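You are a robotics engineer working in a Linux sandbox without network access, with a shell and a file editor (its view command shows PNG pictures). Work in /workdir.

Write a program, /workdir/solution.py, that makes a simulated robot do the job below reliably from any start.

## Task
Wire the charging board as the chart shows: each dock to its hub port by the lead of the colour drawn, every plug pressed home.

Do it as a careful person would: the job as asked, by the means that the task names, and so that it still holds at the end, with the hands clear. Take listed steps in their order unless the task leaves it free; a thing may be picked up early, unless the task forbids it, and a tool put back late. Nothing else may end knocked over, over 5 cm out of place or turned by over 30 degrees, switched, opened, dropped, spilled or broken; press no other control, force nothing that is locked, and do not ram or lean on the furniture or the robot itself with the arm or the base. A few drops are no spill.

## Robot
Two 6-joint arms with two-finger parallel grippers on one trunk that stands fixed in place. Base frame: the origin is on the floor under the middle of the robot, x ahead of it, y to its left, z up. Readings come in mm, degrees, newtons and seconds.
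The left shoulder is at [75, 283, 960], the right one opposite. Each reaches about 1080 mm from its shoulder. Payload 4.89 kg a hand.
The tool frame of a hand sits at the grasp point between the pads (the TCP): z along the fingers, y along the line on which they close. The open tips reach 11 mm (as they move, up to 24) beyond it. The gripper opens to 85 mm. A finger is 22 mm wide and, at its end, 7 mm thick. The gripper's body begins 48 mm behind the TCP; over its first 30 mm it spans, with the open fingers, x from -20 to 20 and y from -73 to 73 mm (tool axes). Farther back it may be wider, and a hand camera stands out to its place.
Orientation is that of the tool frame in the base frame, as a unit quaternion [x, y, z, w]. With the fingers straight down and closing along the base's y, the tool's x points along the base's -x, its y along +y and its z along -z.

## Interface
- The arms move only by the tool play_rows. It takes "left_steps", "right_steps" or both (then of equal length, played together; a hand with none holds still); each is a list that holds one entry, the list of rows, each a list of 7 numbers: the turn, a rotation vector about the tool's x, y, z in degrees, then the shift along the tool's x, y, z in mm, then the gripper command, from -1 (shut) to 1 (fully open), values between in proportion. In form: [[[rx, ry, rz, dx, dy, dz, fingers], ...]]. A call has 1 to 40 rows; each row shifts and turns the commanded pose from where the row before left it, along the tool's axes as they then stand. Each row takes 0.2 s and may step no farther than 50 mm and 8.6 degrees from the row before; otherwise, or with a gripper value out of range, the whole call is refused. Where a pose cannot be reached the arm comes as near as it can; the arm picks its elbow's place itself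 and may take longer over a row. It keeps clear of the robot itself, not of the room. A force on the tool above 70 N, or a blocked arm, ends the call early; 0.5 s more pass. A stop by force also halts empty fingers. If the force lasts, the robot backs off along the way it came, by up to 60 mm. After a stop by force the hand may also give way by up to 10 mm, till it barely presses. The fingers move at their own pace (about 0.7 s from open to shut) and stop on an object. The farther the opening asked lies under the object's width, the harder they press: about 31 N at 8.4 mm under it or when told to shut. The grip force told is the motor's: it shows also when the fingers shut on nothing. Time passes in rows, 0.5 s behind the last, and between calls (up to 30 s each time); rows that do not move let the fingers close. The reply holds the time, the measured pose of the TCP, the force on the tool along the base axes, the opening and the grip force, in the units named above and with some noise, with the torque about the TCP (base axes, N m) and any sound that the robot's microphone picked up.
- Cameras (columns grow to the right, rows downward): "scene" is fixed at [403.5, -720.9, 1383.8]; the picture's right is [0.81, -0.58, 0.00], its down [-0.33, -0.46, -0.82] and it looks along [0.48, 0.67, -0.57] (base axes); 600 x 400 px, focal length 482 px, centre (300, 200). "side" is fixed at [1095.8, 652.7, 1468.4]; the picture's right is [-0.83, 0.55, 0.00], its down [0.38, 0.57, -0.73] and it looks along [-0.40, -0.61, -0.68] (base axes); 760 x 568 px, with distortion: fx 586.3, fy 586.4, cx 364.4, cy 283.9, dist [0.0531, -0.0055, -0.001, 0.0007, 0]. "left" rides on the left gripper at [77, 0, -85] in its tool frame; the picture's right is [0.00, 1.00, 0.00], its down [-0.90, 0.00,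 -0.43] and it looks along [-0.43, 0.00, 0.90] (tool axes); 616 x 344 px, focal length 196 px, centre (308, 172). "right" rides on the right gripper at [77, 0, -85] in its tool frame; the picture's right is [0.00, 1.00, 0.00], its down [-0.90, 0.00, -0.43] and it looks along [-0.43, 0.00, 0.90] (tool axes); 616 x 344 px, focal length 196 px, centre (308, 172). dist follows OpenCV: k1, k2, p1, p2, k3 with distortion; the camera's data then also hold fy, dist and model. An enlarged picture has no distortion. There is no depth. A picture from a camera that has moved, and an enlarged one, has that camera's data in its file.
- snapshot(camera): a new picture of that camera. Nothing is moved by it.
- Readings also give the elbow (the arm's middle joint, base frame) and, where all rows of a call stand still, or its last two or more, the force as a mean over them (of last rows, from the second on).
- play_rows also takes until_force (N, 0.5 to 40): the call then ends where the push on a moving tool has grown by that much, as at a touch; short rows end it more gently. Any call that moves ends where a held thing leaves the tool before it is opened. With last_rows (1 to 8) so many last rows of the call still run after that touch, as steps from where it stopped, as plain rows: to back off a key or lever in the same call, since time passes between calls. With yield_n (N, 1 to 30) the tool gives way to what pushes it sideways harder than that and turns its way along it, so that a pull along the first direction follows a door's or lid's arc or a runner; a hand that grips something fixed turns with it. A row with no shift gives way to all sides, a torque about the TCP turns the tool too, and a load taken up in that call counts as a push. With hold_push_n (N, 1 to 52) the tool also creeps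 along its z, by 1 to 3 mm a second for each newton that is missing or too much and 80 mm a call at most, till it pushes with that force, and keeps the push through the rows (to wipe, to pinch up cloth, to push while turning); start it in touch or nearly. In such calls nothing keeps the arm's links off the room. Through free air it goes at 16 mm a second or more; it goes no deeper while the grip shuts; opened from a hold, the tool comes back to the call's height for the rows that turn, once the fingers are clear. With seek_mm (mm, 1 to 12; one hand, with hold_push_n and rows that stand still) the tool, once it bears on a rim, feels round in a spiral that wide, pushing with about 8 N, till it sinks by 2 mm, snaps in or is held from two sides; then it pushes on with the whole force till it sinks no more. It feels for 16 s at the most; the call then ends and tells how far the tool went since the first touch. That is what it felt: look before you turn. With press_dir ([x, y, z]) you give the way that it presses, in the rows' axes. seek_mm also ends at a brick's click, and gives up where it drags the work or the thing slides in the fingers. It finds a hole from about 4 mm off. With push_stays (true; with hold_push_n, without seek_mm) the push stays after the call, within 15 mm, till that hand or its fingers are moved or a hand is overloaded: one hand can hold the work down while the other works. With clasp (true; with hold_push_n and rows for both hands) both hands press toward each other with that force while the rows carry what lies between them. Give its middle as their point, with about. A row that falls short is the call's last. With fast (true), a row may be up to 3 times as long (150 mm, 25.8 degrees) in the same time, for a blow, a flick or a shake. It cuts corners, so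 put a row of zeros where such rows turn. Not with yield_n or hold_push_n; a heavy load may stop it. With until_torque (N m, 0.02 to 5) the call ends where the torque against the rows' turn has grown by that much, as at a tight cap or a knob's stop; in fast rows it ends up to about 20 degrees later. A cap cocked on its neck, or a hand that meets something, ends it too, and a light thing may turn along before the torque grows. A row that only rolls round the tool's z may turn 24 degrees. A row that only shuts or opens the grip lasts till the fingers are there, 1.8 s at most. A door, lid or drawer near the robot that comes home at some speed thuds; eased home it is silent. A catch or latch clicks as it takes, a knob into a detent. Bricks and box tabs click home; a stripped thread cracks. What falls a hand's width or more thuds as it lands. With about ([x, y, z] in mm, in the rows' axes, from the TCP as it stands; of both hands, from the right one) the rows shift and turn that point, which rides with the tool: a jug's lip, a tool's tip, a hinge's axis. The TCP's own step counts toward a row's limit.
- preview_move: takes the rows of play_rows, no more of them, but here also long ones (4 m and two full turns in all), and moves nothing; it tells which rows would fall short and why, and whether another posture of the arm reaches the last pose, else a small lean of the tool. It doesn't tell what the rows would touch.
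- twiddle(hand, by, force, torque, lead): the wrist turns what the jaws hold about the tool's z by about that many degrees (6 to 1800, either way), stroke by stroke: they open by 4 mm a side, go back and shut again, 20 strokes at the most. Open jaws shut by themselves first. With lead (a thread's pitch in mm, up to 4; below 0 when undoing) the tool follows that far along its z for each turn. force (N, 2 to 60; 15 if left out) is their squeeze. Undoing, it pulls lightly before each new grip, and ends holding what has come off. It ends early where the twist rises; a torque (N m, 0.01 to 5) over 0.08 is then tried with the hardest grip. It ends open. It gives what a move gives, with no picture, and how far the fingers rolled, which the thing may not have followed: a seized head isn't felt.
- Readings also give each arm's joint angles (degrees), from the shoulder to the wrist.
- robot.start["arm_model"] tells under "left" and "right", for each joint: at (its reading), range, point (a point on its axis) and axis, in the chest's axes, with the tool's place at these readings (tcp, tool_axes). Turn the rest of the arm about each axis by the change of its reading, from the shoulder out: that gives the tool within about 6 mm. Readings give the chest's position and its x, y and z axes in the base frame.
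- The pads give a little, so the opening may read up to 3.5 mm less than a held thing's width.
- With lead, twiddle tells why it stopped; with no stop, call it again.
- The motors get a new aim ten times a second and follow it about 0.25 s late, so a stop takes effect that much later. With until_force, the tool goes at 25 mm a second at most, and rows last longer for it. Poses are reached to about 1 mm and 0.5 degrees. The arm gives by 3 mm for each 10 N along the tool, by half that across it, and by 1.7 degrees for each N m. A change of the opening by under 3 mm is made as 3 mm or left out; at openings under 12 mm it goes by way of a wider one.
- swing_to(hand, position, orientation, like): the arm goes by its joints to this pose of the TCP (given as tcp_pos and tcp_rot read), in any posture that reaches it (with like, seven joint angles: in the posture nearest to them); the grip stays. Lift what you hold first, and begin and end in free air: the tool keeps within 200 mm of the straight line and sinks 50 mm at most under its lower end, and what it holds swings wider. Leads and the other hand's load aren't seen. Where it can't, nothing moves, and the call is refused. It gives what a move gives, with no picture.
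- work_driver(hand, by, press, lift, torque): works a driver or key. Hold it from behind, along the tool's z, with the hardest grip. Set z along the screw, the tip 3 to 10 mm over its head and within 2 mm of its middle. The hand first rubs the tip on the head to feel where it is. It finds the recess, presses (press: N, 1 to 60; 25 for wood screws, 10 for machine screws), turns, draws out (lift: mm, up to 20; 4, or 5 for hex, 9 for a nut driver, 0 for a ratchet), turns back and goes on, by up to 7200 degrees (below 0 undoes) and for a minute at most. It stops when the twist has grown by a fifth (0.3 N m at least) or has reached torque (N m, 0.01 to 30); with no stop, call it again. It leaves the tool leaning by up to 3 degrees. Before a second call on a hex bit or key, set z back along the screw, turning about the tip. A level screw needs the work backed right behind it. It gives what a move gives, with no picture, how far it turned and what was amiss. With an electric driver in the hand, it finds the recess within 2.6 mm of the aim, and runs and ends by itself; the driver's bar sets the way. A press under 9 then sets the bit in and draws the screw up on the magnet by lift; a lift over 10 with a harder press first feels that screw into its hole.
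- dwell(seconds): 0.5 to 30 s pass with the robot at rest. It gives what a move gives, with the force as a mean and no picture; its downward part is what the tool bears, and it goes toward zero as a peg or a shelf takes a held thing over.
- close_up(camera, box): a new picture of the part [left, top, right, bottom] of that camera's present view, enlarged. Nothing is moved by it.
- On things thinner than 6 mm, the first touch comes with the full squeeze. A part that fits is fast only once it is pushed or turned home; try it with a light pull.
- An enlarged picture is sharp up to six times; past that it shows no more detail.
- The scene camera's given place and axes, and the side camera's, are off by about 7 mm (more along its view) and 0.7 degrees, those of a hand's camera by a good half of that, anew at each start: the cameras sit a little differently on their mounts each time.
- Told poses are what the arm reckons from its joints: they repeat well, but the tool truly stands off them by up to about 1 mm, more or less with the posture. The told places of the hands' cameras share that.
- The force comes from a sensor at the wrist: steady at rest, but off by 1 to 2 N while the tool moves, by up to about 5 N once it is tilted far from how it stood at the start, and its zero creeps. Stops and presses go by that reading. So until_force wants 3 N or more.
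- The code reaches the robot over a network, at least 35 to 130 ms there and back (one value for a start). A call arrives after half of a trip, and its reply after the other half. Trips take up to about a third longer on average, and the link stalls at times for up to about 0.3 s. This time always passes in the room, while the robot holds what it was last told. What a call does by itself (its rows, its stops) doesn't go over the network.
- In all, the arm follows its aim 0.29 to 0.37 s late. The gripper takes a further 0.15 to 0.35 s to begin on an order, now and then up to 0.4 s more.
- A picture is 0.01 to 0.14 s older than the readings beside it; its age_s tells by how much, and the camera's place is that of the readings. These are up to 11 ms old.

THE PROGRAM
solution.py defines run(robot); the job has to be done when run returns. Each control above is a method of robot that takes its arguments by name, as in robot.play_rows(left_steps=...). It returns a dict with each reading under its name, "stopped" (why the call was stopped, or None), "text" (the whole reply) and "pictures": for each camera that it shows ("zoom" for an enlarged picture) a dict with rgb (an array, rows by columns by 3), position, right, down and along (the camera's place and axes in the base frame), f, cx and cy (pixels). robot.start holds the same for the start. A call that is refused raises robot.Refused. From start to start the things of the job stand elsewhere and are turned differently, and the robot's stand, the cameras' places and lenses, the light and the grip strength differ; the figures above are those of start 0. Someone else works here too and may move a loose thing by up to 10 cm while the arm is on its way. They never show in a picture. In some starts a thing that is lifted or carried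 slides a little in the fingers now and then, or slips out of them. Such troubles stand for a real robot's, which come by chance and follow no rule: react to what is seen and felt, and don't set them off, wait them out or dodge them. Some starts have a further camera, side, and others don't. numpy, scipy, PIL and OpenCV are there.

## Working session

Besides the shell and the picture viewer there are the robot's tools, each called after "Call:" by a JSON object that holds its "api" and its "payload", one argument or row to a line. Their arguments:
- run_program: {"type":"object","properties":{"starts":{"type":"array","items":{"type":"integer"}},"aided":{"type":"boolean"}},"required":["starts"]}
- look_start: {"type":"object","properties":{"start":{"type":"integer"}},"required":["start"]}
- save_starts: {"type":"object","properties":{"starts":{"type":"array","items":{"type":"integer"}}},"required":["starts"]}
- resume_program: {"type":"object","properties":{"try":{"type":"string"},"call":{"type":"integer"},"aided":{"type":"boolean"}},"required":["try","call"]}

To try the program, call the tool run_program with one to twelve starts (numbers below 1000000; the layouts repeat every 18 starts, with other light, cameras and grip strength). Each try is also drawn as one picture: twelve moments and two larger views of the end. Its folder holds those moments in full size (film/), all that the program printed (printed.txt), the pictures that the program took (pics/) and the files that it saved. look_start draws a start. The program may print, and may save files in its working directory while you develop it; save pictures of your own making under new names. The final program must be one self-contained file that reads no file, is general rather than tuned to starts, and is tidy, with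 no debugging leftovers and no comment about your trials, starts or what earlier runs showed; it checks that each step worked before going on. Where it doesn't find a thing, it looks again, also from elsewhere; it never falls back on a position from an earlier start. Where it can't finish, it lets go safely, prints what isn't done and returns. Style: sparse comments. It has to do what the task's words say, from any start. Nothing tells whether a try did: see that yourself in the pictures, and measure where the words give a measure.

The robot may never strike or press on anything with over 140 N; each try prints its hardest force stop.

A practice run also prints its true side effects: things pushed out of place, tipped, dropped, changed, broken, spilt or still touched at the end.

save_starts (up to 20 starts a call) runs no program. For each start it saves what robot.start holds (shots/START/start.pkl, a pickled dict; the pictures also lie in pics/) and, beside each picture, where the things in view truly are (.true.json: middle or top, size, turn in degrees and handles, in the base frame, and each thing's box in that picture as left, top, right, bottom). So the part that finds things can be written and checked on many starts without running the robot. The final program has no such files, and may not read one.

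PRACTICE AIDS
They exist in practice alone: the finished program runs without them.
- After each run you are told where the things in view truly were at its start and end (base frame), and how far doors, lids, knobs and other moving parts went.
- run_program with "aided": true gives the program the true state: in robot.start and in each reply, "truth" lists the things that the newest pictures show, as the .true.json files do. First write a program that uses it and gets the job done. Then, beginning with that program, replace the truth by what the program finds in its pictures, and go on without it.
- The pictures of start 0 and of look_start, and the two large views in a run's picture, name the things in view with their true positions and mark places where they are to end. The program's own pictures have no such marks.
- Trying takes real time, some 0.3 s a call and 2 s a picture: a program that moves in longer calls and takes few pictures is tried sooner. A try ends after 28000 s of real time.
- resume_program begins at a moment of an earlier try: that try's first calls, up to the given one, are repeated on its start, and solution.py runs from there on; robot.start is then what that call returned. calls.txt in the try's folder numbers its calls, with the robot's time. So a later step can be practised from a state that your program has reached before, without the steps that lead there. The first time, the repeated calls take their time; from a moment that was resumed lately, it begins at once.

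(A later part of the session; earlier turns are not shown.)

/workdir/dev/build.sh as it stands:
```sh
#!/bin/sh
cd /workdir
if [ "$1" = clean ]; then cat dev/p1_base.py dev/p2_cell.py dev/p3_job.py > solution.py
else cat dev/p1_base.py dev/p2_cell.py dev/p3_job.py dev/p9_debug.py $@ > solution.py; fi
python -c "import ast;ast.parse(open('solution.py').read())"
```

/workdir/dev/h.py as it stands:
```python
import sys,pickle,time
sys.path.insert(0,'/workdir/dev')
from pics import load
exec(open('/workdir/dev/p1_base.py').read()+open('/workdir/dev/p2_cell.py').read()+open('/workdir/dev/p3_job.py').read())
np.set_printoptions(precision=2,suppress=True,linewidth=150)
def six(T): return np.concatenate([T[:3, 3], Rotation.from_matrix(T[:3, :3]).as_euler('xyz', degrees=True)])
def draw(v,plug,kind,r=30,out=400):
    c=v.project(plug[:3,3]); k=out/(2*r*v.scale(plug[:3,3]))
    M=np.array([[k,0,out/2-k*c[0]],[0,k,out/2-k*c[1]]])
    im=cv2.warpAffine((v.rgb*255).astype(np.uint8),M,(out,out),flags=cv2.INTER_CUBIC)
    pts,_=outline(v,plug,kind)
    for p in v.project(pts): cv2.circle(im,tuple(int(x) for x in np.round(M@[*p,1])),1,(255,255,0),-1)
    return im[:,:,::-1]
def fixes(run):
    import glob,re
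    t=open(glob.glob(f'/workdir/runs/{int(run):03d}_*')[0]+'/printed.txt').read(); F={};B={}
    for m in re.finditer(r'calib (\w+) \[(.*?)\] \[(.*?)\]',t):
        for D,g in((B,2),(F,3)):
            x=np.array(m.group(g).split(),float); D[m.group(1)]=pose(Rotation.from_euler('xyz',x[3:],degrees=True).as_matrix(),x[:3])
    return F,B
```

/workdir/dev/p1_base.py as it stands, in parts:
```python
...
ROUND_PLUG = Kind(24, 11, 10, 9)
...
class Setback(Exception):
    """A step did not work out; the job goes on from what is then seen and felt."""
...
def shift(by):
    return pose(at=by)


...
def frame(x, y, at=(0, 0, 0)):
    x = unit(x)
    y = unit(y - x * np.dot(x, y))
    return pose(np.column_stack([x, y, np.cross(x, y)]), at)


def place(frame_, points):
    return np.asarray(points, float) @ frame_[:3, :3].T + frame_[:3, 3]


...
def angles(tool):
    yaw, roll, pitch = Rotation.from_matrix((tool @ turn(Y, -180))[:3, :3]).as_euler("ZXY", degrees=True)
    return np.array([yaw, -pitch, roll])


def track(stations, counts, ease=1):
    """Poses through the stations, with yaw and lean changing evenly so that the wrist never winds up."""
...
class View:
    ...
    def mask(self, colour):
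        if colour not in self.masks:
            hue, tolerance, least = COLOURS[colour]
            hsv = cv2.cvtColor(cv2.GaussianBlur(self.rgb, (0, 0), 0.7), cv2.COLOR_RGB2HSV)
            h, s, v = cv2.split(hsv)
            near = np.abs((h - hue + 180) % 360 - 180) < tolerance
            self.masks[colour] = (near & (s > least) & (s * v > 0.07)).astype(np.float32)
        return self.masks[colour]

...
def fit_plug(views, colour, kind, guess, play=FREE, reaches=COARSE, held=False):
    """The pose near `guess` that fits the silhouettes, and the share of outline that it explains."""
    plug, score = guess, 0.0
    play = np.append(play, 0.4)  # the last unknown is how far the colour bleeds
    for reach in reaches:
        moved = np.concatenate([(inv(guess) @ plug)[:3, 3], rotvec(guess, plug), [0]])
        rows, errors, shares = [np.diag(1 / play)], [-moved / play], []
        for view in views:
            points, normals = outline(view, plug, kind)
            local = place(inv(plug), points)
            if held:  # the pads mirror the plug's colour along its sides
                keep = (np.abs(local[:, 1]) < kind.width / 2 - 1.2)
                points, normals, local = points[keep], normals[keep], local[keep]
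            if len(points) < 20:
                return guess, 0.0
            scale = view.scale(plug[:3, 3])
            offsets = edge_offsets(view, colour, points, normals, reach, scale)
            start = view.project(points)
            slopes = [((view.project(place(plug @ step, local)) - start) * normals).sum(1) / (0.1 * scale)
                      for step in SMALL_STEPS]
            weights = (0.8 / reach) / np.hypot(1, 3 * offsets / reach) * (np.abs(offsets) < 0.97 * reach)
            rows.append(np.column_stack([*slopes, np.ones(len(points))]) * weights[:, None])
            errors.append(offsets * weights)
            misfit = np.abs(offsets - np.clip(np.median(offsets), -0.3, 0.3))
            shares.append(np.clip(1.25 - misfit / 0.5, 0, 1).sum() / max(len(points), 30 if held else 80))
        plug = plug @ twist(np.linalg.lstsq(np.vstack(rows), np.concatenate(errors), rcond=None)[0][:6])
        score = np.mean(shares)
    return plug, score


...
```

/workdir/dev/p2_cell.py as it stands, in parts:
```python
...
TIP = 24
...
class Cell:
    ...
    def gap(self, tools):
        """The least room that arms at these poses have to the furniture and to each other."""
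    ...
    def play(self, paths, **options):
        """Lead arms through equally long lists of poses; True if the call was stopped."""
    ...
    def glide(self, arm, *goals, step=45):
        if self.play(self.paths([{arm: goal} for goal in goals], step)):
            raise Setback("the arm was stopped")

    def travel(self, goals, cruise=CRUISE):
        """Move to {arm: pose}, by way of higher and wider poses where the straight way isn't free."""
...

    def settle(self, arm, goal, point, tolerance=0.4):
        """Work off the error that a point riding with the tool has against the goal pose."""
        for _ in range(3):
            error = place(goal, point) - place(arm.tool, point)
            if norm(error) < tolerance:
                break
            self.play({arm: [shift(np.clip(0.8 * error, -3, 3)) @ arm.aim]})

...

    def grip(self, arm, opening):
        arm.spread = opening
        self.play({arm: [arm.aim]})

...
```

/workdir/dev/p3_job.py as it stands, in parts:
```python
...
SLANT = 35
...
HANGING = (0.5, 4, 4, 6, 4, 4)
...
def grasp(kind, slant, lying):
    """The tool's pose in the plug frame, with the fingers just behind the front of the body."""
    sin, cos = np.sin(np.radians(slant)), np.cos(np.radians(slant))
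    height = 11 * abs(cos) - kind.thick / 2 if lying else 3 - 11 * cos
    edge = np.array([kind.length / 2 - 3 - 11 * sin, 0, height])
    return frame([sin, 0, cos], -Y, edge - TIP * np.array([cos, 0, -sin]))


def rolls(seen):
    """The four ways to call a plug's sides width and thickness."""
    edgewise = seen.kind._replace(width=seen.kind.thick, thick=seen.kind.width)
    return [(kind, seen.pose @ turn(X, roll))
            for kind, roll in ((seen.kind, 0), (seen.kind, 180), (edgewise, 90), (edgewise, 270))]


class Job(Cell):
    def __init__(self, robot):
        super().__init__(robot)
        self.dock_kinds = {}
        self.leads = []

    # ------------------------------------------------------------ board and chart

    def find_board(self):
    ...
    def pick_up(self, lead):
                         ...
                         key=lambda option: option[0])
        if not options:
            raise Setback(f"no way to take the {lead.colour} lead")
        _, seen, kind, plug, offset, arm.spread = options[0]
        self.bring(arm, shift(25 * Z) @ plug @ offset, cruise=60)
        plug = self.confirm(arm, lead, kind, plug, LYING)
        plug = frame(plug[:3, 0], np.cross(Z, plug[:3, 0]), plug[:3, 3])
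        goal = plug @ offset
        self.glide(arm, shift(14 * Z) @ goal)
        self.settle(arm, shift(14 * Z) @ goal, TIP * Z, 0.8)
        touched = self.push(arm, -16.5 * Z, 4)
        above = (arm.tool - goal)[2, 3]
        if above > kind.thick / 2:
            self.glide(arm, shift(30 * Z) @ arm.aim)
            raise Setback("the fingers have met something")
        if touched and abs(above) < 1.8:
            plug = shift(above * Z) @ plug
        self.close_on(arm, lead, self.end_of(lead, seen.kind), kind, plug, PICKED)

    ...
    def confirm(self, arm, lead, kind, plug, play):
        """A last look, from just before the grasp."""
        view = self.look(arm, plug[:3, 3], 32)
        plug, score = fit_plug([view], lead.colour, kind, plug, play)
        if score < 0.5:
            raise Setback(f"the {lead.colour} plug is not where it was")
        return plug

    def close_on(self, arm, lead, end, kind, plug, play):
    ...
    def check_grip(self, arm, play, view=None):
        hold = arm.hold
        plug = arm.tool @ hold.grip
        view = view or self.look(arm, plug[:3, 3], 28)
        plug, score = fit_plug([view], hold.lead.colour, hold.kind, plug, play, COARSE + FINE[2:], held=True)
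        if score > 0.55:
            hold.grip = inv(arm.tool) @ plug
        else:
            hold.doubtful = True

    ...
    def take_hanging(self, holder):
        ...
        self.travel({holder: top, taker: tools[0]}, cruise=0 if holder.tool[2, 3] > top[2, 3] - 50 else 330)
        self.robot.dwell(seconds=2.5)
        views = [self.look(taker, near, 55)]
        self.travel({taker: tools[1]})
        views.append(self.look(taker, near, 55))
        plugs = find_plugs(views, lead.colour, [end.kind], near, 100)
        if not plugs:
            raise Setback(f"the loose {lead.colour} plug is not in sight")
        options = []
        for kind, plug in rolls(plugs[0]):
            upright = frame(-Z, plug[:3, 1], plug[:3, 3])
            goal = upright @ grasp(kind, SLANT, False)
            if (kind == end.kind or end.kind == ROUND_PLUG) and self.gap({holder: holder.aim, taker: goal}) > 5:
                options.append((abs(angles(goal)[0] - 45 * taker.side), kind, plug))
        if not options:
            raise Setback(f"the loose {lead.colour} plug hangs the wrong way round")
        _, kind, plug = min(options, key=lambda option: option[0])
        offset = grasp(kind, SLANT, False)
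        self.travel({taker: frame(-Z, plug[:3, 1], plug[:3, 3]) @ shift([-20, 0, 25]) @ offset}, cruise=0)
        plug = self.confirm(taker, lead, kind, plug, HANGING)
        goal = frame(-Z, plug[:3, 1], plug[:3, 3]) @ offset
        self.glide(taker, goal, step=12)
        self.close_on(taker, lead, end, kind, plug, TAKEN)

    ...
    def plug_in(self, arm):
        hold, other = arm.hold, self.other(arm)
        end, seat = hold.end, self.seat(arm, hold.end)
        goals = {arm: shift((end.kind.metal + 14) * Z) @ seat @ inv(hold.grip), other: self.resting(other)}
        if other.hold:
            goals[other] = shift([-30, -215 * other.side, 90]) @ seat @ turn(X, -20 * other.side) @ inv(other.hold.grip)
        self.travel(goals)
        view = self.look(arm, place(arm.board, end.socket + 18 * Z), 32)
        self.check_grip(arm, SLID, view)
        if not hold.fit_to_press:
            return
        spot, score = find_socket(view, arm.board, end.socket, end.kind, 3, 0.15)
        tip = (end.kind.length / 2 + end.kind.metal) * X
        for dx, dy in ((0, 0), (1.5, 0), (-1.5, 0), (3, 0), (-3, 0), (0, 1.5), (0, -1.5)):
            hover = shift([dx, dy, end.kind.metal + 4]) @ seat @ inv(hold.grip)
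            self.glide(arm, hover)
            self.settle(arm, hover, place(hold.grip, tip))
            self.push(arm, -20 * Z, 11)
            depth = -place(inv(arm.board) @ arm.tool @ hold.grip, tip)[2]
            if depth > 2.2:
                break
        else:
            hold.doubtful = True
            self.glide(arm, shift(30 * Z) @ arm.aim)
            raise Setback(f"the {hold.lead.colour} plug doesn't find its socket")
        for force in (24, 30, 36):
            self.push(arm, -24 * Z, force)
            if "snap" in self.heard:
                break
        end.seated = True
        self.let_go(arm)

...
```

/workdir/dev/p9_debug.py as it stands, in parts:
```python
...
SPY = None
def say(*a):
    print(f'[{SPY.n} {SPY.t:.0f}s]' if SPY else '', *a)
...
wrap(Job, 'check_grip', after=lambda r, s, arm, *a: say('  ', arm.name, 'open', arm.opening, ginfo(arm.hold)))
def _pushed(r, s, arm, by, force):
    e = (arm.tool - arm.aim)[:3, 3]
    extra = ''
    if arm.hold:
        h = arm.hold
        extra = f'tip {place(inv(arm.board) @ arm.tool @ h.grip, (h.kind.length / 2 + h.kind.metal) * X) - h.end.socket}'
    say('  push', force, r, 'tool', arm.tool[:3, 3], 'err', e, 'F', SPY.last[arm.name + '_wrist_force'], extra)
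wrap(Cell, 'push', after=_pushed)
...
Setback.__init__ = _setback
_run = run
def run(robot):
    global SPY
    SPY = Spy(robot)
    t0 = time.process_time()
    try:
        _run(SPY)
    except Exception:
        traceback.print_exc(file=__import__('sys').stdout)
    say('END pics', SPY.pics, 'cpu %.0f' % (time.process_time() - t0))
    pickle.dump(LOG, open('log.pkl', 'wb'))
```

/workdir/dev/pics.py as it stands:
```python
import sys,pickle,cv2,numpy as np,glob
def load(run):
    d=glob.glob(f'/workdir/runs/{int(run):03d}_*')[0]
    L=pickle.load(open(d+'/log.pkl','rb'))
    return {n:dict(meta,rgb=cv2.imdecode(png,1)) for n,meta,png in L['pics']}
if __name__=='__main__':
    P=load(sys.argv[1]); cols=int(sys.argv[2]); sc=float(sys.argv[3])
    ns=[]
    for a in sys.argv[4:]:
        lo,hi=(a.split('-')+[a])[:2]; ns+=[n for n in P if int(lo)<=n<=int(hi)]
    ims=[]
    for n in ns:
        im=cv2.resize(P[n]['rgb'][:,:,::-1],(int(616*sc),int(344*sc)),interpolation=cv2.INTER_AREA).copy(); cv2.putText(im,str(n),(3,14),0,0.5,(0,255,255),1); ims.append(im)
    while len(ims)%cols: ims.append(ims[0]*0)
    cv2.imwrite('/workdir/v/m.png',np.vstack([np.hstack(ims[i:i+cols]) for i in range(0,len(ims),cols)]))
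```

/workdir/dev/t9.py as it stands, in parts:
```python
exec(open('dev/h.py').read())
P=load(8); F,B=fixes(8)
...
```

View /workdir/v/m.png

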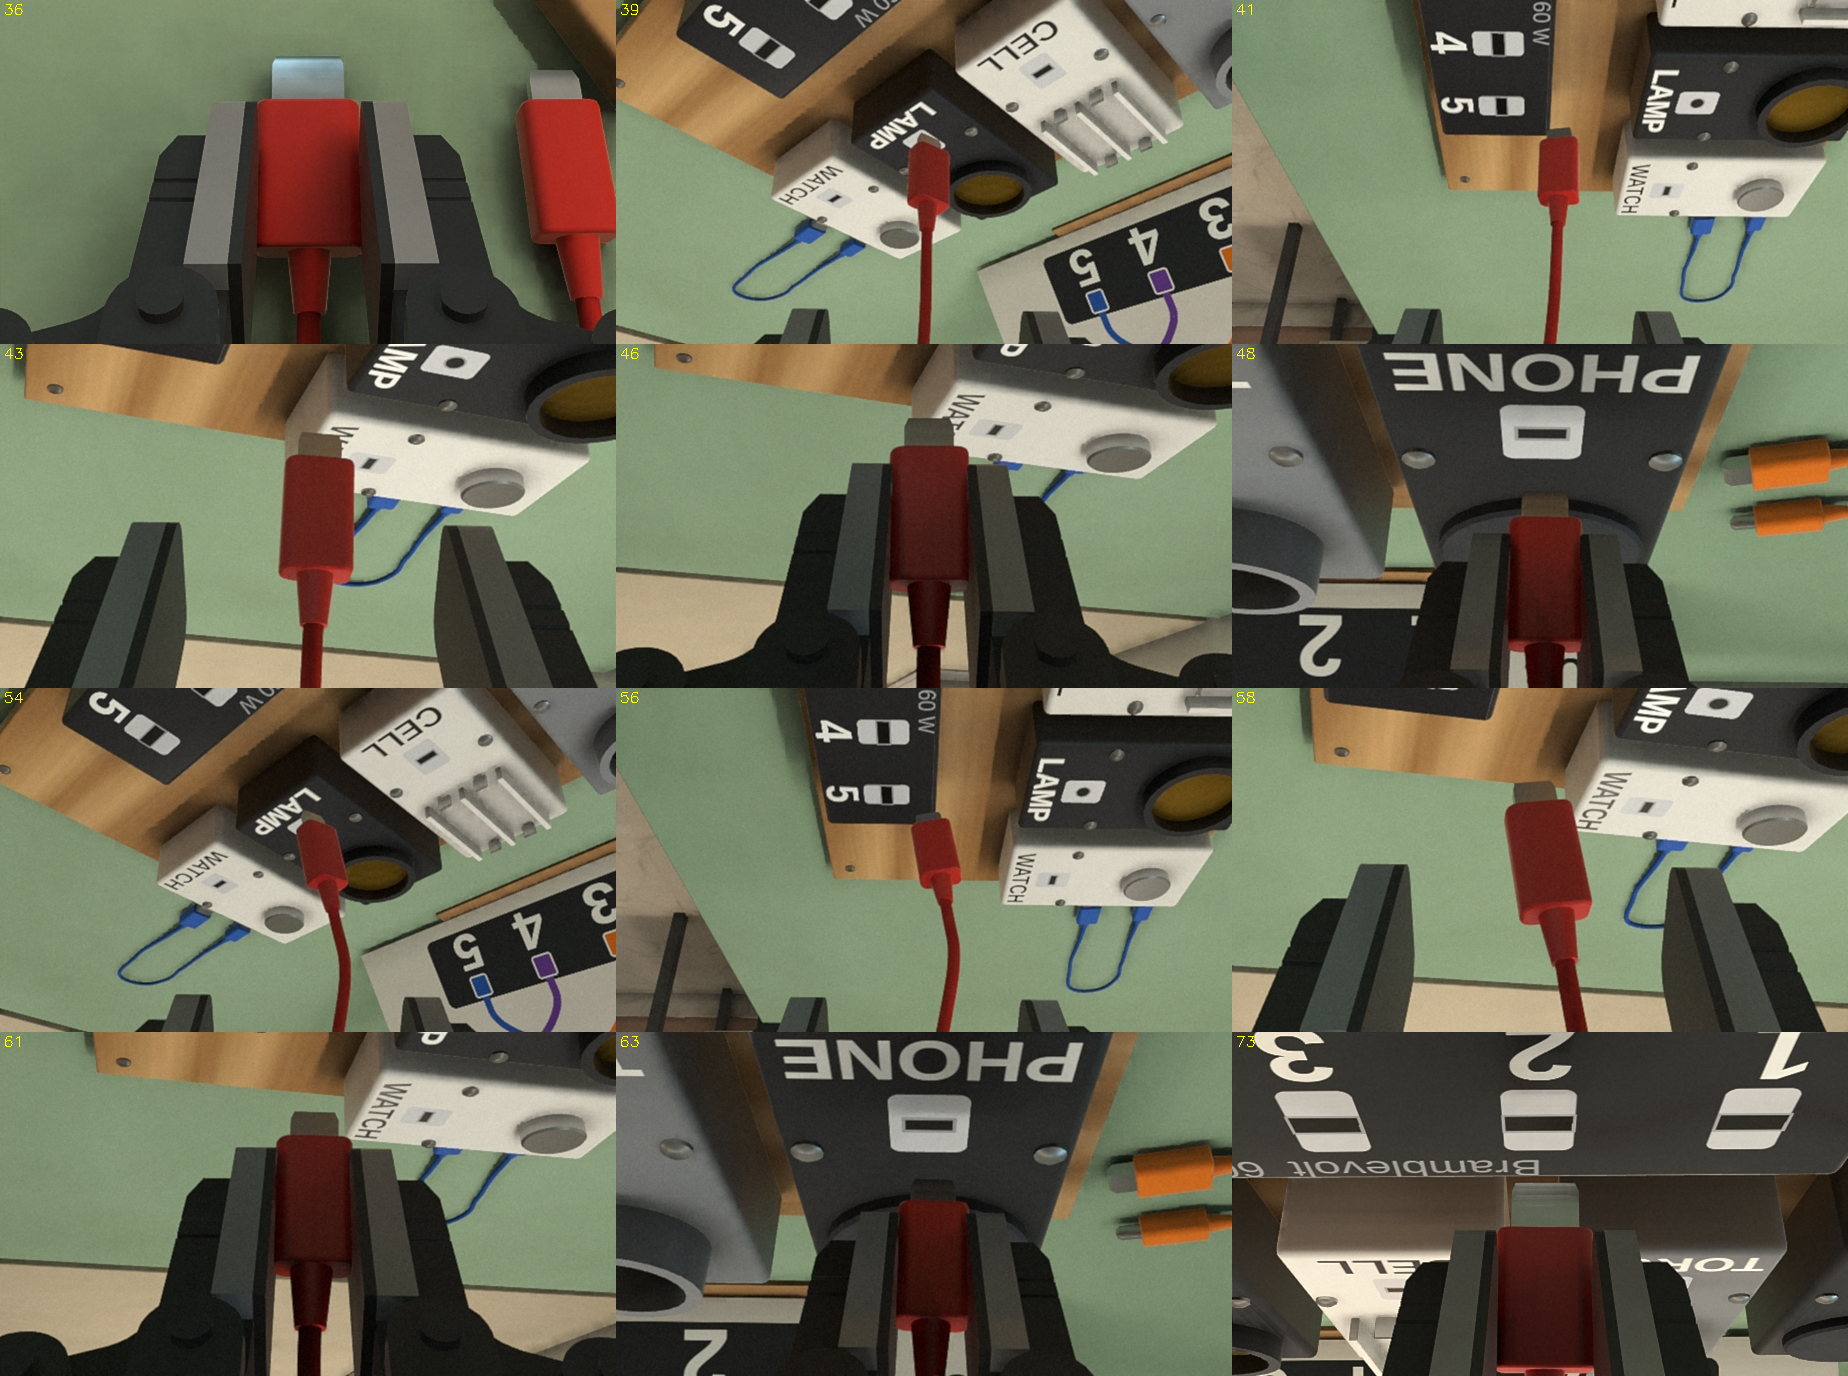

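View /workdir/runs/009_start0/film.png

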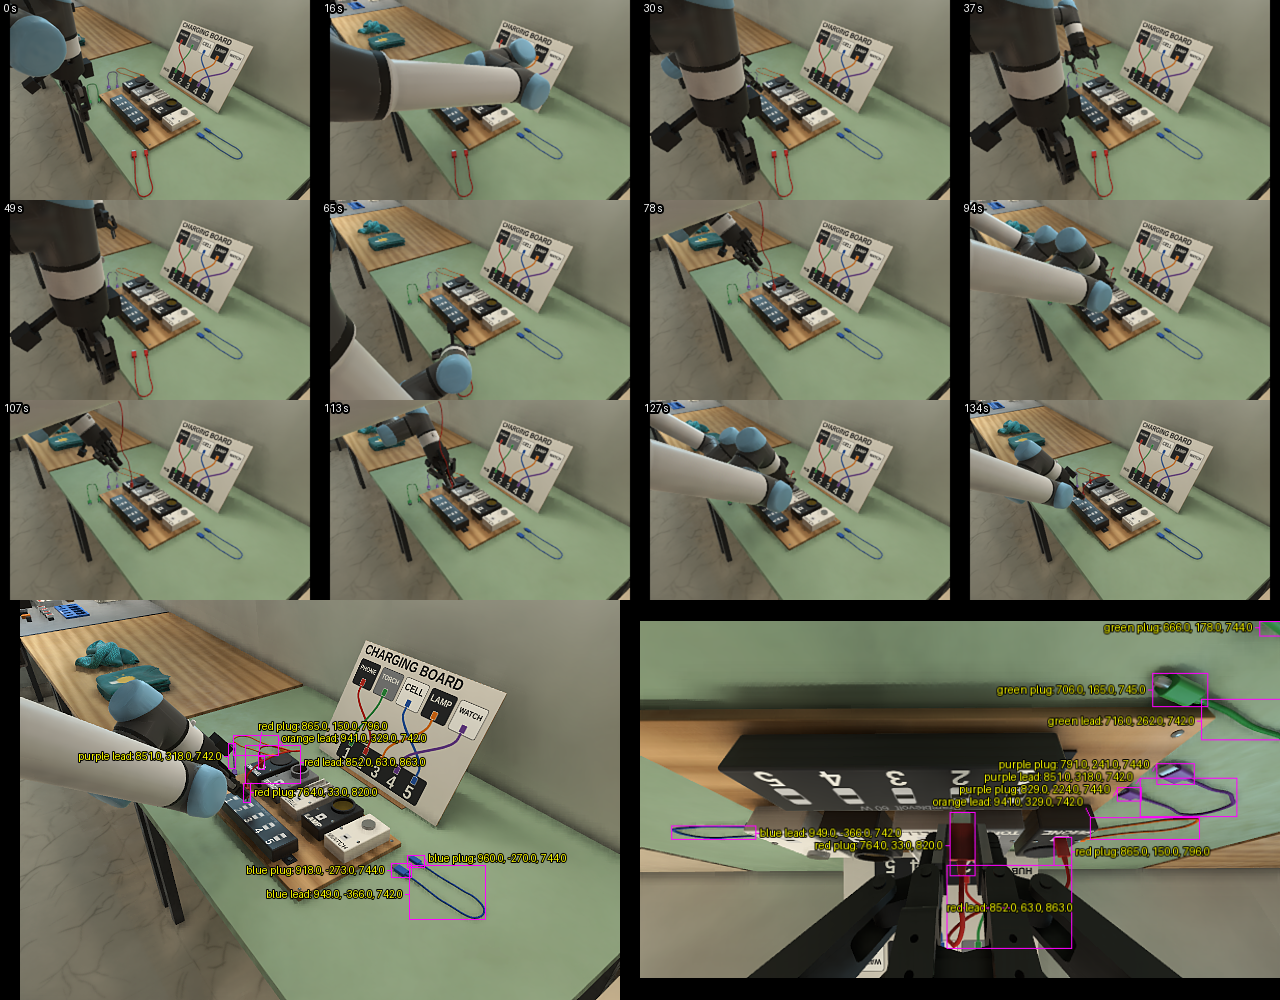

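```bash
cd /workdir; cat > dev/t8.py <<'E'
exec(open('dev/h.py').read())
P=load(9); F,B=fixes(9)
ims=[]
for n in (36,46,48,61,63,73):
    v=View(P[n]); g=cv2.GaussianBlur(v.rgb,(0,0),1.0); hsv=cv2.cvtColor(g,cv2.COLOR_RGB2HSV)
    m2=((np.abs((hsv[...,0]-3+180)%360-180)<18)&(hsv[...,1]>0.5)&(hsv[...,1]*hsv[...,2]>0.03))
    c=lambda x: np.repeat(np.clip(x,0,1)[:,:,None],3,2)
    ims.append((np.vstack([v.rgb**0.5,c(v.mask('red')),c(m2*1.),c(hsv[...,1])])[:,200:420]*255).astype(np.uint8))
cv2.imwrite('v/m.png',np.hstack(ims)[:,:,::-1])
E
python dev/t8.py
```

```text
(no output)
```

View /workdir/v/m.png

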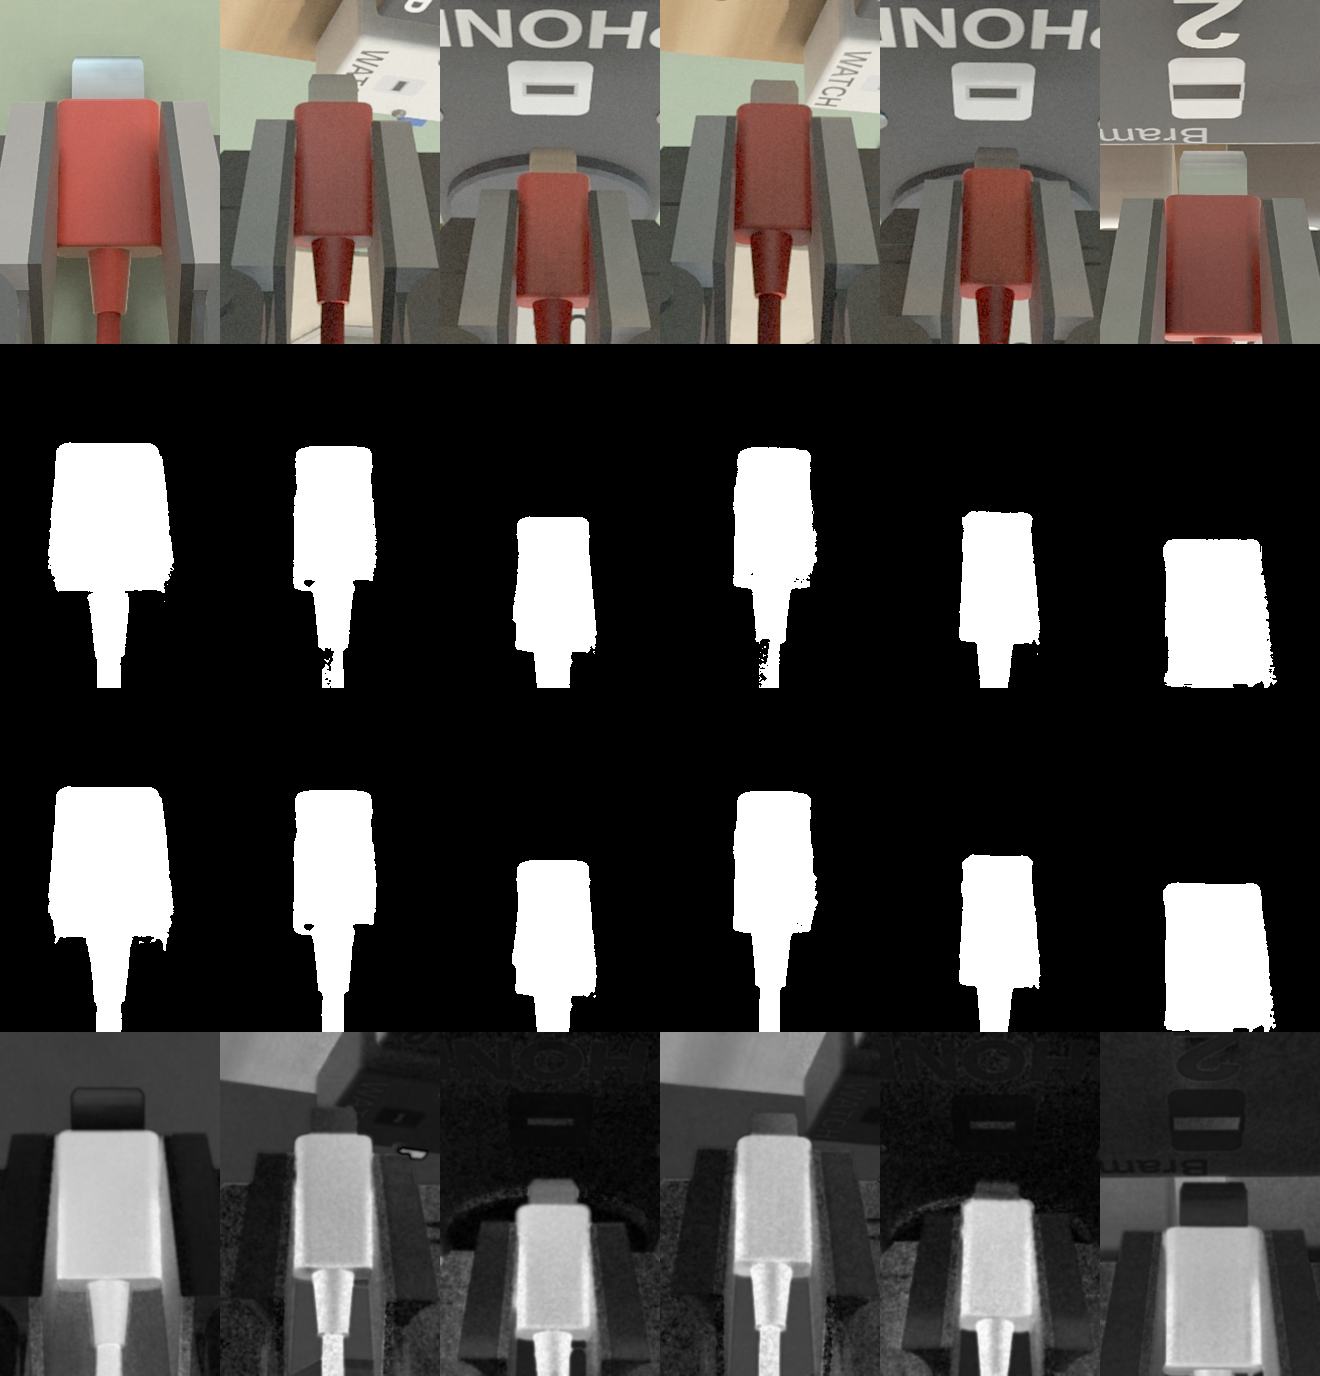

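```bash
cd /workdir; python - <<'E'
s=open('dev/p1_base.py').read()
s=s.replace("(s * v > 0.07)","(s * v > 0.05)")
s=s.replace("if len(points) < 20:","if len(points) < 10:").replace("30 if held else 80","20 if held else 80")
open('dev/p1_base.py','w').write(s)
s=open('dev/p2_cell.py').read()
i=s.index("    def settle(self"); j=s.index("    def grip(self")
s=s[:i]+'''    def lower(self, arm, goal, point, heights):
        """Come down over the goal in stages; returns the sideways error that the point still has."""
        error = np.zeros(3)
        for stage, height in enumerate(heights):
            goal_here = shift(height * Z) @ goal
            self.glide(arm, shift(error + (height - heights[stage - 1]) * Z) @ arm.aim if stage else goal_here, step=15)
            error = np.clip(place(goal_here, point) - place(arm.tool, point), -3, 3) * [1, 1, 0]
        return error

    def push(self, arm, depth, force, nudge=(0, 0, 0)):
        """Go straight down till the force has grown by so much; True if it has."""
        start = shift(nudge) @ arm.aim
        touched = self.play({arm: track([start, shift(-depth * Z) @ start], [int(depth / 3) + 1])}, until_force=force)
        if touched and norm((start - arm.tool)[:2, 3]) < 3:
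            arm.aim = shift((arm.tool - start)[2, 3] * Z) @ start
        return touched

'''+s[j:]
open('dev/p2_cell.py','w').write(s)
s=open('dev/p3_job.py').read()
s=s.replace('''        self.glide(arm, shift(14 * Z) @ goal)
        self.settle(arm, shift(14 * Z) @ goal, TIP * Z, 0.8)
        touched = self.push(arm, -16.5 * Z, 4)
''','''        touched = self.push(arm, 16.5, 4, self.lower(arm, goal, TIP * Z, [14]))
''')
s=s.replace('''            hover = shift([dx, dy, end.kind.metal + 4]) @ seat @ inv(hold.grip)
            self.glide(arm, hover)
            self.settle(arm, hover, place(hold.grip, tip))
            self.push(arm, -20 * Z, 11)
''','''            touch = shift([dx, dy, end.kind.metal]) @ seat @ inv(hold.grip)
            self.push(arm, 20, 11, 0.7 * self.lower(arm, touch, place(hold.grip, tip), [8, 3]))
''')
s=s.replace("self.push(arm, -24 * Z, force)","self.push(arm, 24, force)")
s=s.replace("end.socket + 18 * Z), 32)","end.socket + 28 * Z), 34)").replace("if score > 0.55:\n            hold.grip","if score > 0.45:\n            hold.grip")
i=s.index("        options = []\n        for kind, plug in rolls(plugs[0])"); j=s.index("        self.close_on(taker")
s=s[:i]+'''        options = []
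        for (kind, plug), upright in itertools.product(rolls(plugs[0]), (0, 0.5, 1)):
            goal = straightened(plug, upright) @ grasp(kind, SLANT, False)
            if (kind == end.kind or end.kind == ROUND_PLUG) and self.gap({holder: holder.aim, taker: goal}) > 10:
                options.append((abs(angles(goal)[0] - 55 * taker.side) + 60 * upright, kind, plug, upright))
        if not options:
            raise Setback(f"the loose {lead.colour} plug hangs the wrong way round")
        _, kind, plug, upright = min(options, key=lambda option: option[0])
        offset = grasp(kind, SLANT, False)
        self.travel({taker: straightened(plug, upright) @ shift([-20, 0, 25]) @ offset}, cruise=0)
        plug = self.confirm(taker, lead, kind, plug, HANGING)
        self.glide(taker, straightened(plug, upright) @ offset, step=12)
'''+s[j:]
s=s.replace('''class Job(Cell):''','''def straightened(plug, share):
    """The pose turned part of the way toward hanging straight down."""
    return frame((1 - share) * plug[:3, 0] - share * Z, plug[:3, 1], plug[:3, 3])


class Job(Cell):''')
open('dev/p3_job.py','w').write(s)
s=open('dev/p9_debug.py').read()
s=s.replace("def _pushed(r, s, arm, by, force):","def _pushed(r, s, arm, by, force, nudge=0):").replace("say('  push', force, r,","say('  push', force, r, 'nudge', nudge,")
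s=s.replace("    say('END pics'","    try: final_pics(SPY)\n    except Exception: traceback.print_exc(file=__import__('sys').stdout)\n    say('END pics'")
s=s.replace("_run = run\n","""def final_pics(spy):
    spy.close_up(camera='scene', box=[150, 110, 450, 310])
_run = run
""")
open('dev/p9_debug.py','w').write(s)
E
dev/build.sh
```

```text
(no output)
```

Call:
{"api": "run_program", "payload": {
  "starts": [0],
  "aided": true
}}

```text
start 0: the program ran to its end; ended at 244 s after 143 calls; force stops 0; side effects: cb green lead a is still touched; picture: runs/010_start0/film.png
truly, at the start (base frame, mm): red lead middle [642.0, -300.0, 742.0]; red plug middle [667.0, -205.0, 744.0], turned -27.0 degrees; red plug middle [704.0, -225.0, 744.0], turned -27.0 degrees; green lead middle [716.0, 262.0, 742.0]; green plug middle [666.0, 178.0, 744.0], turned 162.0 degrees; green plug middle [706.0, 165.0, 745.0], turned 162.0 degrees; blue lead middle [949.0, -366.0, 742.0]; blue plug middle [918.0, -273.0, 744.0], turned 6.0 degrees; blue plug middle [960.0, -270.0, 744.0], turned 6.0 degrees; orange lead middle [941.0, 329.0, 742.0]; orange plug middle [948.0, 231.0, 744.0], turned -163.0 degrees; orange plug middle [989.0, 243.0, 745.0], turned -163.0 degrees; purple lead middle [851.0, 318.0, 742.0]; purple plug middle [791.0, 241.0, 744.0], turned 155.0 degrees; purple plug middle [829.0, 224.0, 744.0], turned 155.0 degrees
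truly, at the end (base frame, mm): red lead middle [849.0, 61.0, 855.0]; red plug middle [765.0, 32.0, 796.0], turned 90.0 degrees; red plug middle [865.0, 150.0, 796.0], turned -90.0 degrees; green lead middle [775.0, -18.0, 1058.0]; green plug middle [782.0, -77.0, 1193.0], turned 179.0 degrees; green plug middle [790.0, -15.0, 887.0], turned -13.0 degrees; blue lead middle [949.0, -366.0, 742.0]; blue plug middle [918.0, -273.0, 744.0], turned 6.0 degrees; blue plug middle [960.0, -270.0, 744.0], turned 6.0 degrees; orange lead middle [941.0, 329.0, 742.0]; orange plug middle [948.0, 231.0, 744.0], turned -163.0 degrees; orange plug middle [989.0, 243.0, 745.0], turned -163.0 degrees; purple lead middle [846.0, -71.0, 828.0]; purple plug middle [765.0, -52.0, 796.0], turned 90.0 degrees; purple plug middle [816.0, -155.0, 763.0], turned 165.0 degrees
 open 16.8 grip [-3.74  0.17 24.01] slant 35.0 front 8.4 fit True
[96 174s]   socket [  0. -42.   0.] off [0.14 0.13 0.  ] score 0.95
[99 178s]   push 11 True nudge [-0.07  0.59  0.  ] tool [746.6 -52.3 818.5] err [-1.22 -0.1   0.  ] F [0.5, -1.1, -0.2] tip [ 0.3  -0.19 -3.73]
[100 181s]    ~ heard: snap
[100 181s]   push 24 True nudge 0 tool [746.5 -52.2 813.3] err [-1.32 -0.    0.  ] F [1.8, -0.7, 2.3] tip [ 0.62 -0.15 -8.75]
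[102 184s] == pick_up  green
[102 184s] == search  green
[107 191s] find_plugs [(17, array([665.  , 178.39, 744.53]), array([ 177.62,   -0.71, -108.38]), array([-0.32, -0.95,  0.01]), 0.86), (11, array([705.2 , 165.35, 744.51]), array([   8.13,   -0.7 , -108.74]), array([-0.32, -0.95,  0.01]), 0.79)] [(17.0, [666.0, 178.0, 744.0], 162.0, 90), (11.0, [706.0, 165.0, 745.0], 162.0, 90)]
[109 195s]   fit green 17 moved [-0.33  0.08 -0.01  0.   -0.    0.22] score 0.97
[111 198s]   push 4 True nudge [-0.87 -0.66  0.  ] tool [670.4 195.2 762.4] err [0.73 0.85 0.  ] F [-2.0, 0.5, 1.3] 
[113 200s]   fit green 17 moved [-0.32 -0.13 -0.    0.    0.02  0.18] score 0.69
[113 200s]    left open 16.8 grip [-5.45  0.13 24.5 ] slant 35.2 front 9.1 fit True
[113 200s] == take_hanging left green
[118 211s] find_plugs [(11, array([788.49,  -7.08, 886.03]), array([ 83.88,  86.18, -76.39]), array([ 0.02, -0.06, -1.  ]), 0.66)] [(17.0, [782.0, -77.0, 1193.0], 179.0, 89), (11.0, [788.0, -11.0, 887.0], -13.0, 3)]
[120 214s]   fit green 11 moved [-0.08  4.56 -2.04  1.23  0.56 -1.85] score 0.79
[124 219s] !! setback the green plug is not in the fingers
the green plug is not in the fingers
[124 219s] == take_hanging left green
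[129 227s] find_plugs [(11, array([791.21, -15.31, 888.64]), array([ 78.22,  83.66, -85.01]), array([ 0.01, -0.11, -0.99]), 0.64)] [(17.0, [782.0, -77.0, 1193.0], 179.0, 89), (11.0, [791.0, -14.0, 887.0], -13.0, 3)]
[131 230s]   fit green 11 moved [ 0.05 -1.54  1.42 -0.08  0.25 -3.23] score 0.73
[135 235s] !! setback the green plug is not in the fingers
the green plug is not in the fingers
[135 235s] == take_hanging left green
[140 242s] find_plugs [(11, array([791.  , -15.63, 888.22]), array([120.59,  87.83, -50.48]), array([ 0.02, -0.03, -1.  ]), 0.7)] [(17.0, [782.0, -77.0, 1193.0], 179.0, 90), (11.0, [791.0, -15.0, 887.0], -13.0, 3)]
[142 244s]   fit green 10 moved [-0.03  0.04 -0.27 -0.13  0.17 -0.27] score 0.34
[142 244s] !! setback the green plug is not where it was
the green plug is not where it was
[143 244s] END pics 48 cpu 29
```

```bash
cd /workdir; cut -c1-260 runs/010_start0/printed.txt
```

```text
[8 24s] calib right [764.38  -9.92 784.3    0.     0.    -0.07] [-0.7  -1.59 -3.02 -0.2  -0.11  0.19]
chart: red from dock 1 to port 2
chart: orange from dock 4 to port 3
chart: green from dock 2 to port 1
chart: blue from dock 3 to port 5
chart: purple from dock 5 to port 4
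[18 44s] calib left [763.2   -9.82 783.71   0.     0.    -0.07] [-1.47  1.65  1.63  0.25  0.17 -0.65]
[22 54s] == pick_up  red
[22 54s] == search  red
[27 60s] find_plugs [(17, array([ 667.47, -204.79,  744.15]), array([ 2.23,  0.26, 62.68]), array([ 0.46,  0.89, -0.  ]), 0.96), (13, array([ 705.05, -224.15,  743.67]), array([-4.35,  0.96, 61.92]), array([ 0.47,  0.88, -0.02]), 0.96), (17, array([ 668.03, -2
[29 66s]   fit red 17 moved [-0.21 -0.19 -0.01  0.01 -0.01 -0.13] score 0.94
[31 69s]   push 4 True nudge [ 0.31 -0.45  0.  ] tool [ 660.2 -220.5  762.5] err [0.14 0.   0.  ] F [0.8, -0.2, 2.2] 
[33 70s]   fit red 17 moved [ 0.15 -0.1   0.    0.    0.    0.14] score 0.74
[33 70s]    right open 16.8 grip [-5.3   0.1  24.94] slant 35.1 front 8.6 fit True
[33 70s] == take_hanging right red
[38 81s] find_plugs [(13, array([787.77, -14.04, 884.63]), array([-104.45,   88.21,   -1.47]), array([ 0.03, -0.  , -1.  ]), 0.75)] [(17.0, [783.0, 55.0, 1194.0], 0.0, 96), (13.0, [788.0, -12.0, 886.0], -168.0, 2)]
[40 83s]   fit red 13 moved [ 0.05 -0.78  1.46  0.38 -0.39 -0.23] score 0.99
[43 86s]   fit red 13 moved [-0.    0.11 -0.35  0.   -0.04 -0.15] score 0.60
[43 86s]    left open 12.9 grip [ 2.94 -0.11 19.8 ] slant 35.2 front 8.1 fit True
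[43 86s] == plug_in left red
[45 92s]   fit red 13 moved [ 0.12 -0.11  0.02  0.    0.    0.14] score 0.89
[45 92s]    left open 12.9 grip [ 3.03  0.   19.88] slant 35.1 front 8.0 fit True
[45 92s]   socket [101. 160.   0.] off [0.23 0.18 0.  ] score 0.98
[48 95s]   push 11 True nudge [ 0.07 -0.06  0.  ] tool [857.1 149.5 815.7] err [1.79 0.38 0.  ] F [3.0, -0.6, -0.8] tip [ 1.69 -0.56 -4.01]
[49 97s]    ~ heard: snap
[49 97s]   push 24 True nudge 0 tool [857.1 149.9 811.6] err [1.79 0.78 0.  ] F [1.7, -0.3, 1.9] tip [ 1.82 -0.23 -8.08]
[51 100s] == plug_in right red
[53 104s]   fit red 17 moved [-0.71 -0.15 -0.12  0.    0.02  0.21] score 0.85
[53 104s]    right open 16.8 grip [-5.81  0.25 24.43] slant 35.1 front 9.3 fit True
[53 104s]   socket [ 0. 42.  0.] off [0.43 0.36 0.  ] score 0.96
[56 107s]   push 11 True nudge [-0.39  0.6   0.  ] tool [745.3  31.8 822. ] err [-0.28 -1.02  0.  ] F [-0.6, -1.4, 1.3] tip [-0.2  -0.25  0.11]
[59 111s]   push 11 True nudge [-0.11 -0.83  0.  ] tool [748.   31.7 818.3] err [ 0.74 -0.73  0.  ] F [0.5, -0.7, 0.7] tip [ 2.5  -0.11 -3.59]
[60 113s]   push 24 True nudge 0 tool [747.6  32.  814.7] err [ 0.34 -0.43  0.  ] F [0.3, -1.1, -1.9] tip [ 2.41  0.03 -7.03]
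[61 116s]    ~ heard: snap
[61 116s]   push 30 True nudge 0 tool [747.3  32.  811.4] err [ 0.04 -0.43  0.  ] F [-0.8, -1.0, 2.7] tip [ 2.91  0.15 -9.91]
[63 118s] == pick_up  purple
[63 118s] == search  purple
[68 125s] find_plugs [(13, array([828.51, 223.63, 743.92]), array([   4.2 ,   -1.25, -115.02]), array([-0.42, -0.91,  0.02]), 0.88), (17, array([790.55, 241.73, 745.95]), array([ 158.01,    0.1 , -115.07]), array([-0.42, -0.91, -0.  ]), 0.77)] [(17.0, [791.0, 
[70 130s]   fit purple 17 moved [-0.43 -0.09 -0.01  0.    0.    0.01] score 0.87
[72 133s]   push 4 True nudge [-0.18  0.8   0.  ] tool [797.2 257.6 762.4] err [-0.45 -0.7   0.  ] F [-1.7, 0.2, 1.0] 
[74 135s]   fit purple 17 moved [-0.33 -0.06 -0.   -0.    0.01  0.09] score 0.54
[74 135s]    left open 16.8 grip [-4.37  0.06 23.13] slant 34.9 front 9.5 fit True
[74 135s] == take_hanging left purple
[79 146s] find_plugs [(13, array([790.67,  -6.37, 887.17]), array([-130.76,   87.68,  -39.15]), array([ 0.03, -0.03, -1.  ]), 0.67)] [(17.0, [782.0, -76.0, 1192.0], 179.0, 90), (13.0, [790.0, -10.0, 890.0], -14.0, 2)]
[81 148s]   fit purple 13 moved [-0.07 -0.49 -1.17  1.14  0.24  0.07] score 0.90
[84 150s]   fit purple 13 moved [ 0.02  0.05  2.56 -0.   -0.31 -0.07] score 0.70
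[84 150s]    right open 13.2 grip [ 5.51 -0.05 18.33] slant 35.6 front 7.8 fit True
[84 150s] == plug_in right purple
[86 156s]   fit purple 13 moved [ 0.47 -0.05  0.01  0.    0.    0.05] score 0.68
[86 156s]    right open 13.2 grip [ 5.79 -0.   18.71] slant 35.6 front 7.3 fit True
[86 156s]   socket [ 101. -160.    0.] off [0.81 0.37 0.  ] score 0.97
[89 160s]   push 11 True nudge [-0.55 -0.07 -0.  ] tool [ 858.6 -170.1  818. ] err [ 0.33 -0.68  0.  ] F [-0.3, -1.1, 2.2] tip [-0.31 -0.26 -2.87]
[90 162s]   push 24 True nudge 0 tool [ 858.6 -170.1  818. ] err [ 0.33 -0.68  0.  ] F [0.0, -1.1, 4.0] tip [-0.31 -0.26 -2.87]
[91 164s]   push 30 True nudge 0 tool [ 859.2 -170.   815.9] err [ 0.93 -0.58  0.  ] F [-0.5, -1.1, 1.5] tip [ 0.52 -0.1  -4.93]
[92 167s]   push 36 False nudge 0 tool [ 860.4 -170.   812.7] err [0. 0. 0.] F [1.1, -1.9, 35.3] tip [ 2.34  0.12 -8.01]
[94 170s] == plug_in left purple
[95 174s]    ~ heard: thud
[96 174s]   fit purple 17 moved [ 1.08 -0.11  0.02  0.   -0.05  0.16] score 0.61
[96 174s]    left open 16.8 grip [-3.74  0.17 24.01] slant 35.0 front 8.4 fit True
[96 174s]   socket [  0. -42.   0.] off [0.14 0.13 0.  ] score 0.95
[99 178s]   push 11 True nudge [-0.07  0.59  0.  ] tool [746.6 -52.3 818.5] err [-1.22 -0.1   0.  ] F [0.5, -1.1, -0.2] tip [ 0.3  -0.19 -3.73]
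[100 181s]    ~ heard: snap
[100 181s]   push 24 True nudge 0 tool [746.5 -52.2 813.3] err [-1.32 -0.    0.  ] F [1.8, -0.7, 2.3] tip [ 0.62 -0.15 -8.75]
[102 184s] == pick_up  green
[102 184s] == search  green
[107 191s] find_plugs [(17, array([665.  , 178.39, 744.53]), array([ 177.62,   -0.71, -108.38]), array([-0.32, -0.95,  0.01]), 0.86), (11, array([705.2 , 165.35, 744.51]), array([   8.13,   -0.7 , -108.74]), array([-0.32, -0.95,  0.01]), 0.79)] [(17.0, [666.0,
[109 195s]   fit green 17 moved [-0.33  0.08 -0.01  0.   -0.    0.22] score 0.97
[111 198s]   push 4 True nudge [-0.87 -0.66  0.  ] tool [670.4 195.2 762.4] err [0.73 0.85 0.  ] F [-2.0, 0.5, 1.3] 
[113 200s]   fit green 17 moved [-0.32 -0.13 -0.    0.    0.02  0.18] score 0.69
[113 200s]    left open 16.8 grip [-5.45  0.13 24.5 ] slant 35.2 front 9.1 fit True
[113 200s] == take_hanging left green
[118 211s] find_plugs [(11, array([788.49,  -7.08, 886.03]), array([ 83.88,  86.18, -76.39]), array([ 0.02, -0.06, -1.  ]), 0.66)] [(17.0, [782.0, -77.0, 1193.0], 179.0, 89), (11.0, [788.0, -11.0, 887.0], -13.0, 3)]
[120 214s]   fit green 11 moved [-0.08  4.56 -2.04  1.23  0.56 -1.85] score 0.79
[124 219s] !! setback the green plug is not in the fingers
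the green plug is not in the fingers
[124 219s] == take_hanging left green
[129 227s] find_plugs [(11, array([791.21, -15.31, 888.64]), array([ 78.22,  83.66, -85.01]), array([ 0.01, -0.11, -0.99]), 0.64)] [(17.0, [782.0, -77.0, 1193.0], 179.0, 89), (11.0, [791.0, -14.0, 887.0], -13.0, 3)]
[131 230s]   fit green 11 moved [ 0.05 -1.54  1.42 -0.08  0.25 -3.23] score 0.73
[135 235s] !! setback the green plug is not in the fingers
the green plug is not in the fingers
[135 235s] == take_hanging left green
[140 242s] find_plugs [(11, array([791.  , -15.63, 888.22]), array([120.59,  87.83, -50.48]), array([ 0.02, -0.03, -1.  ]), 0.7)] [(17.0, [782.0, -77.0, 1193.0], 179.0, 90), (11.0, [791.0, -15.0, 887.0], -13.0, 3)]
[142 244s]   fit green 10 moved [-0.03  0.04 -0.27 -0.13  0.17 -0.27] score 0.34
[142 244s] !! setback the green plug is not where it was
the green plug is not where it was
[143 244s] END pics 48 cpu 29
```

```bash
cd /workdir; python dev/pics.py 10 4 0.8 33-143
```

```text
(no output)
```

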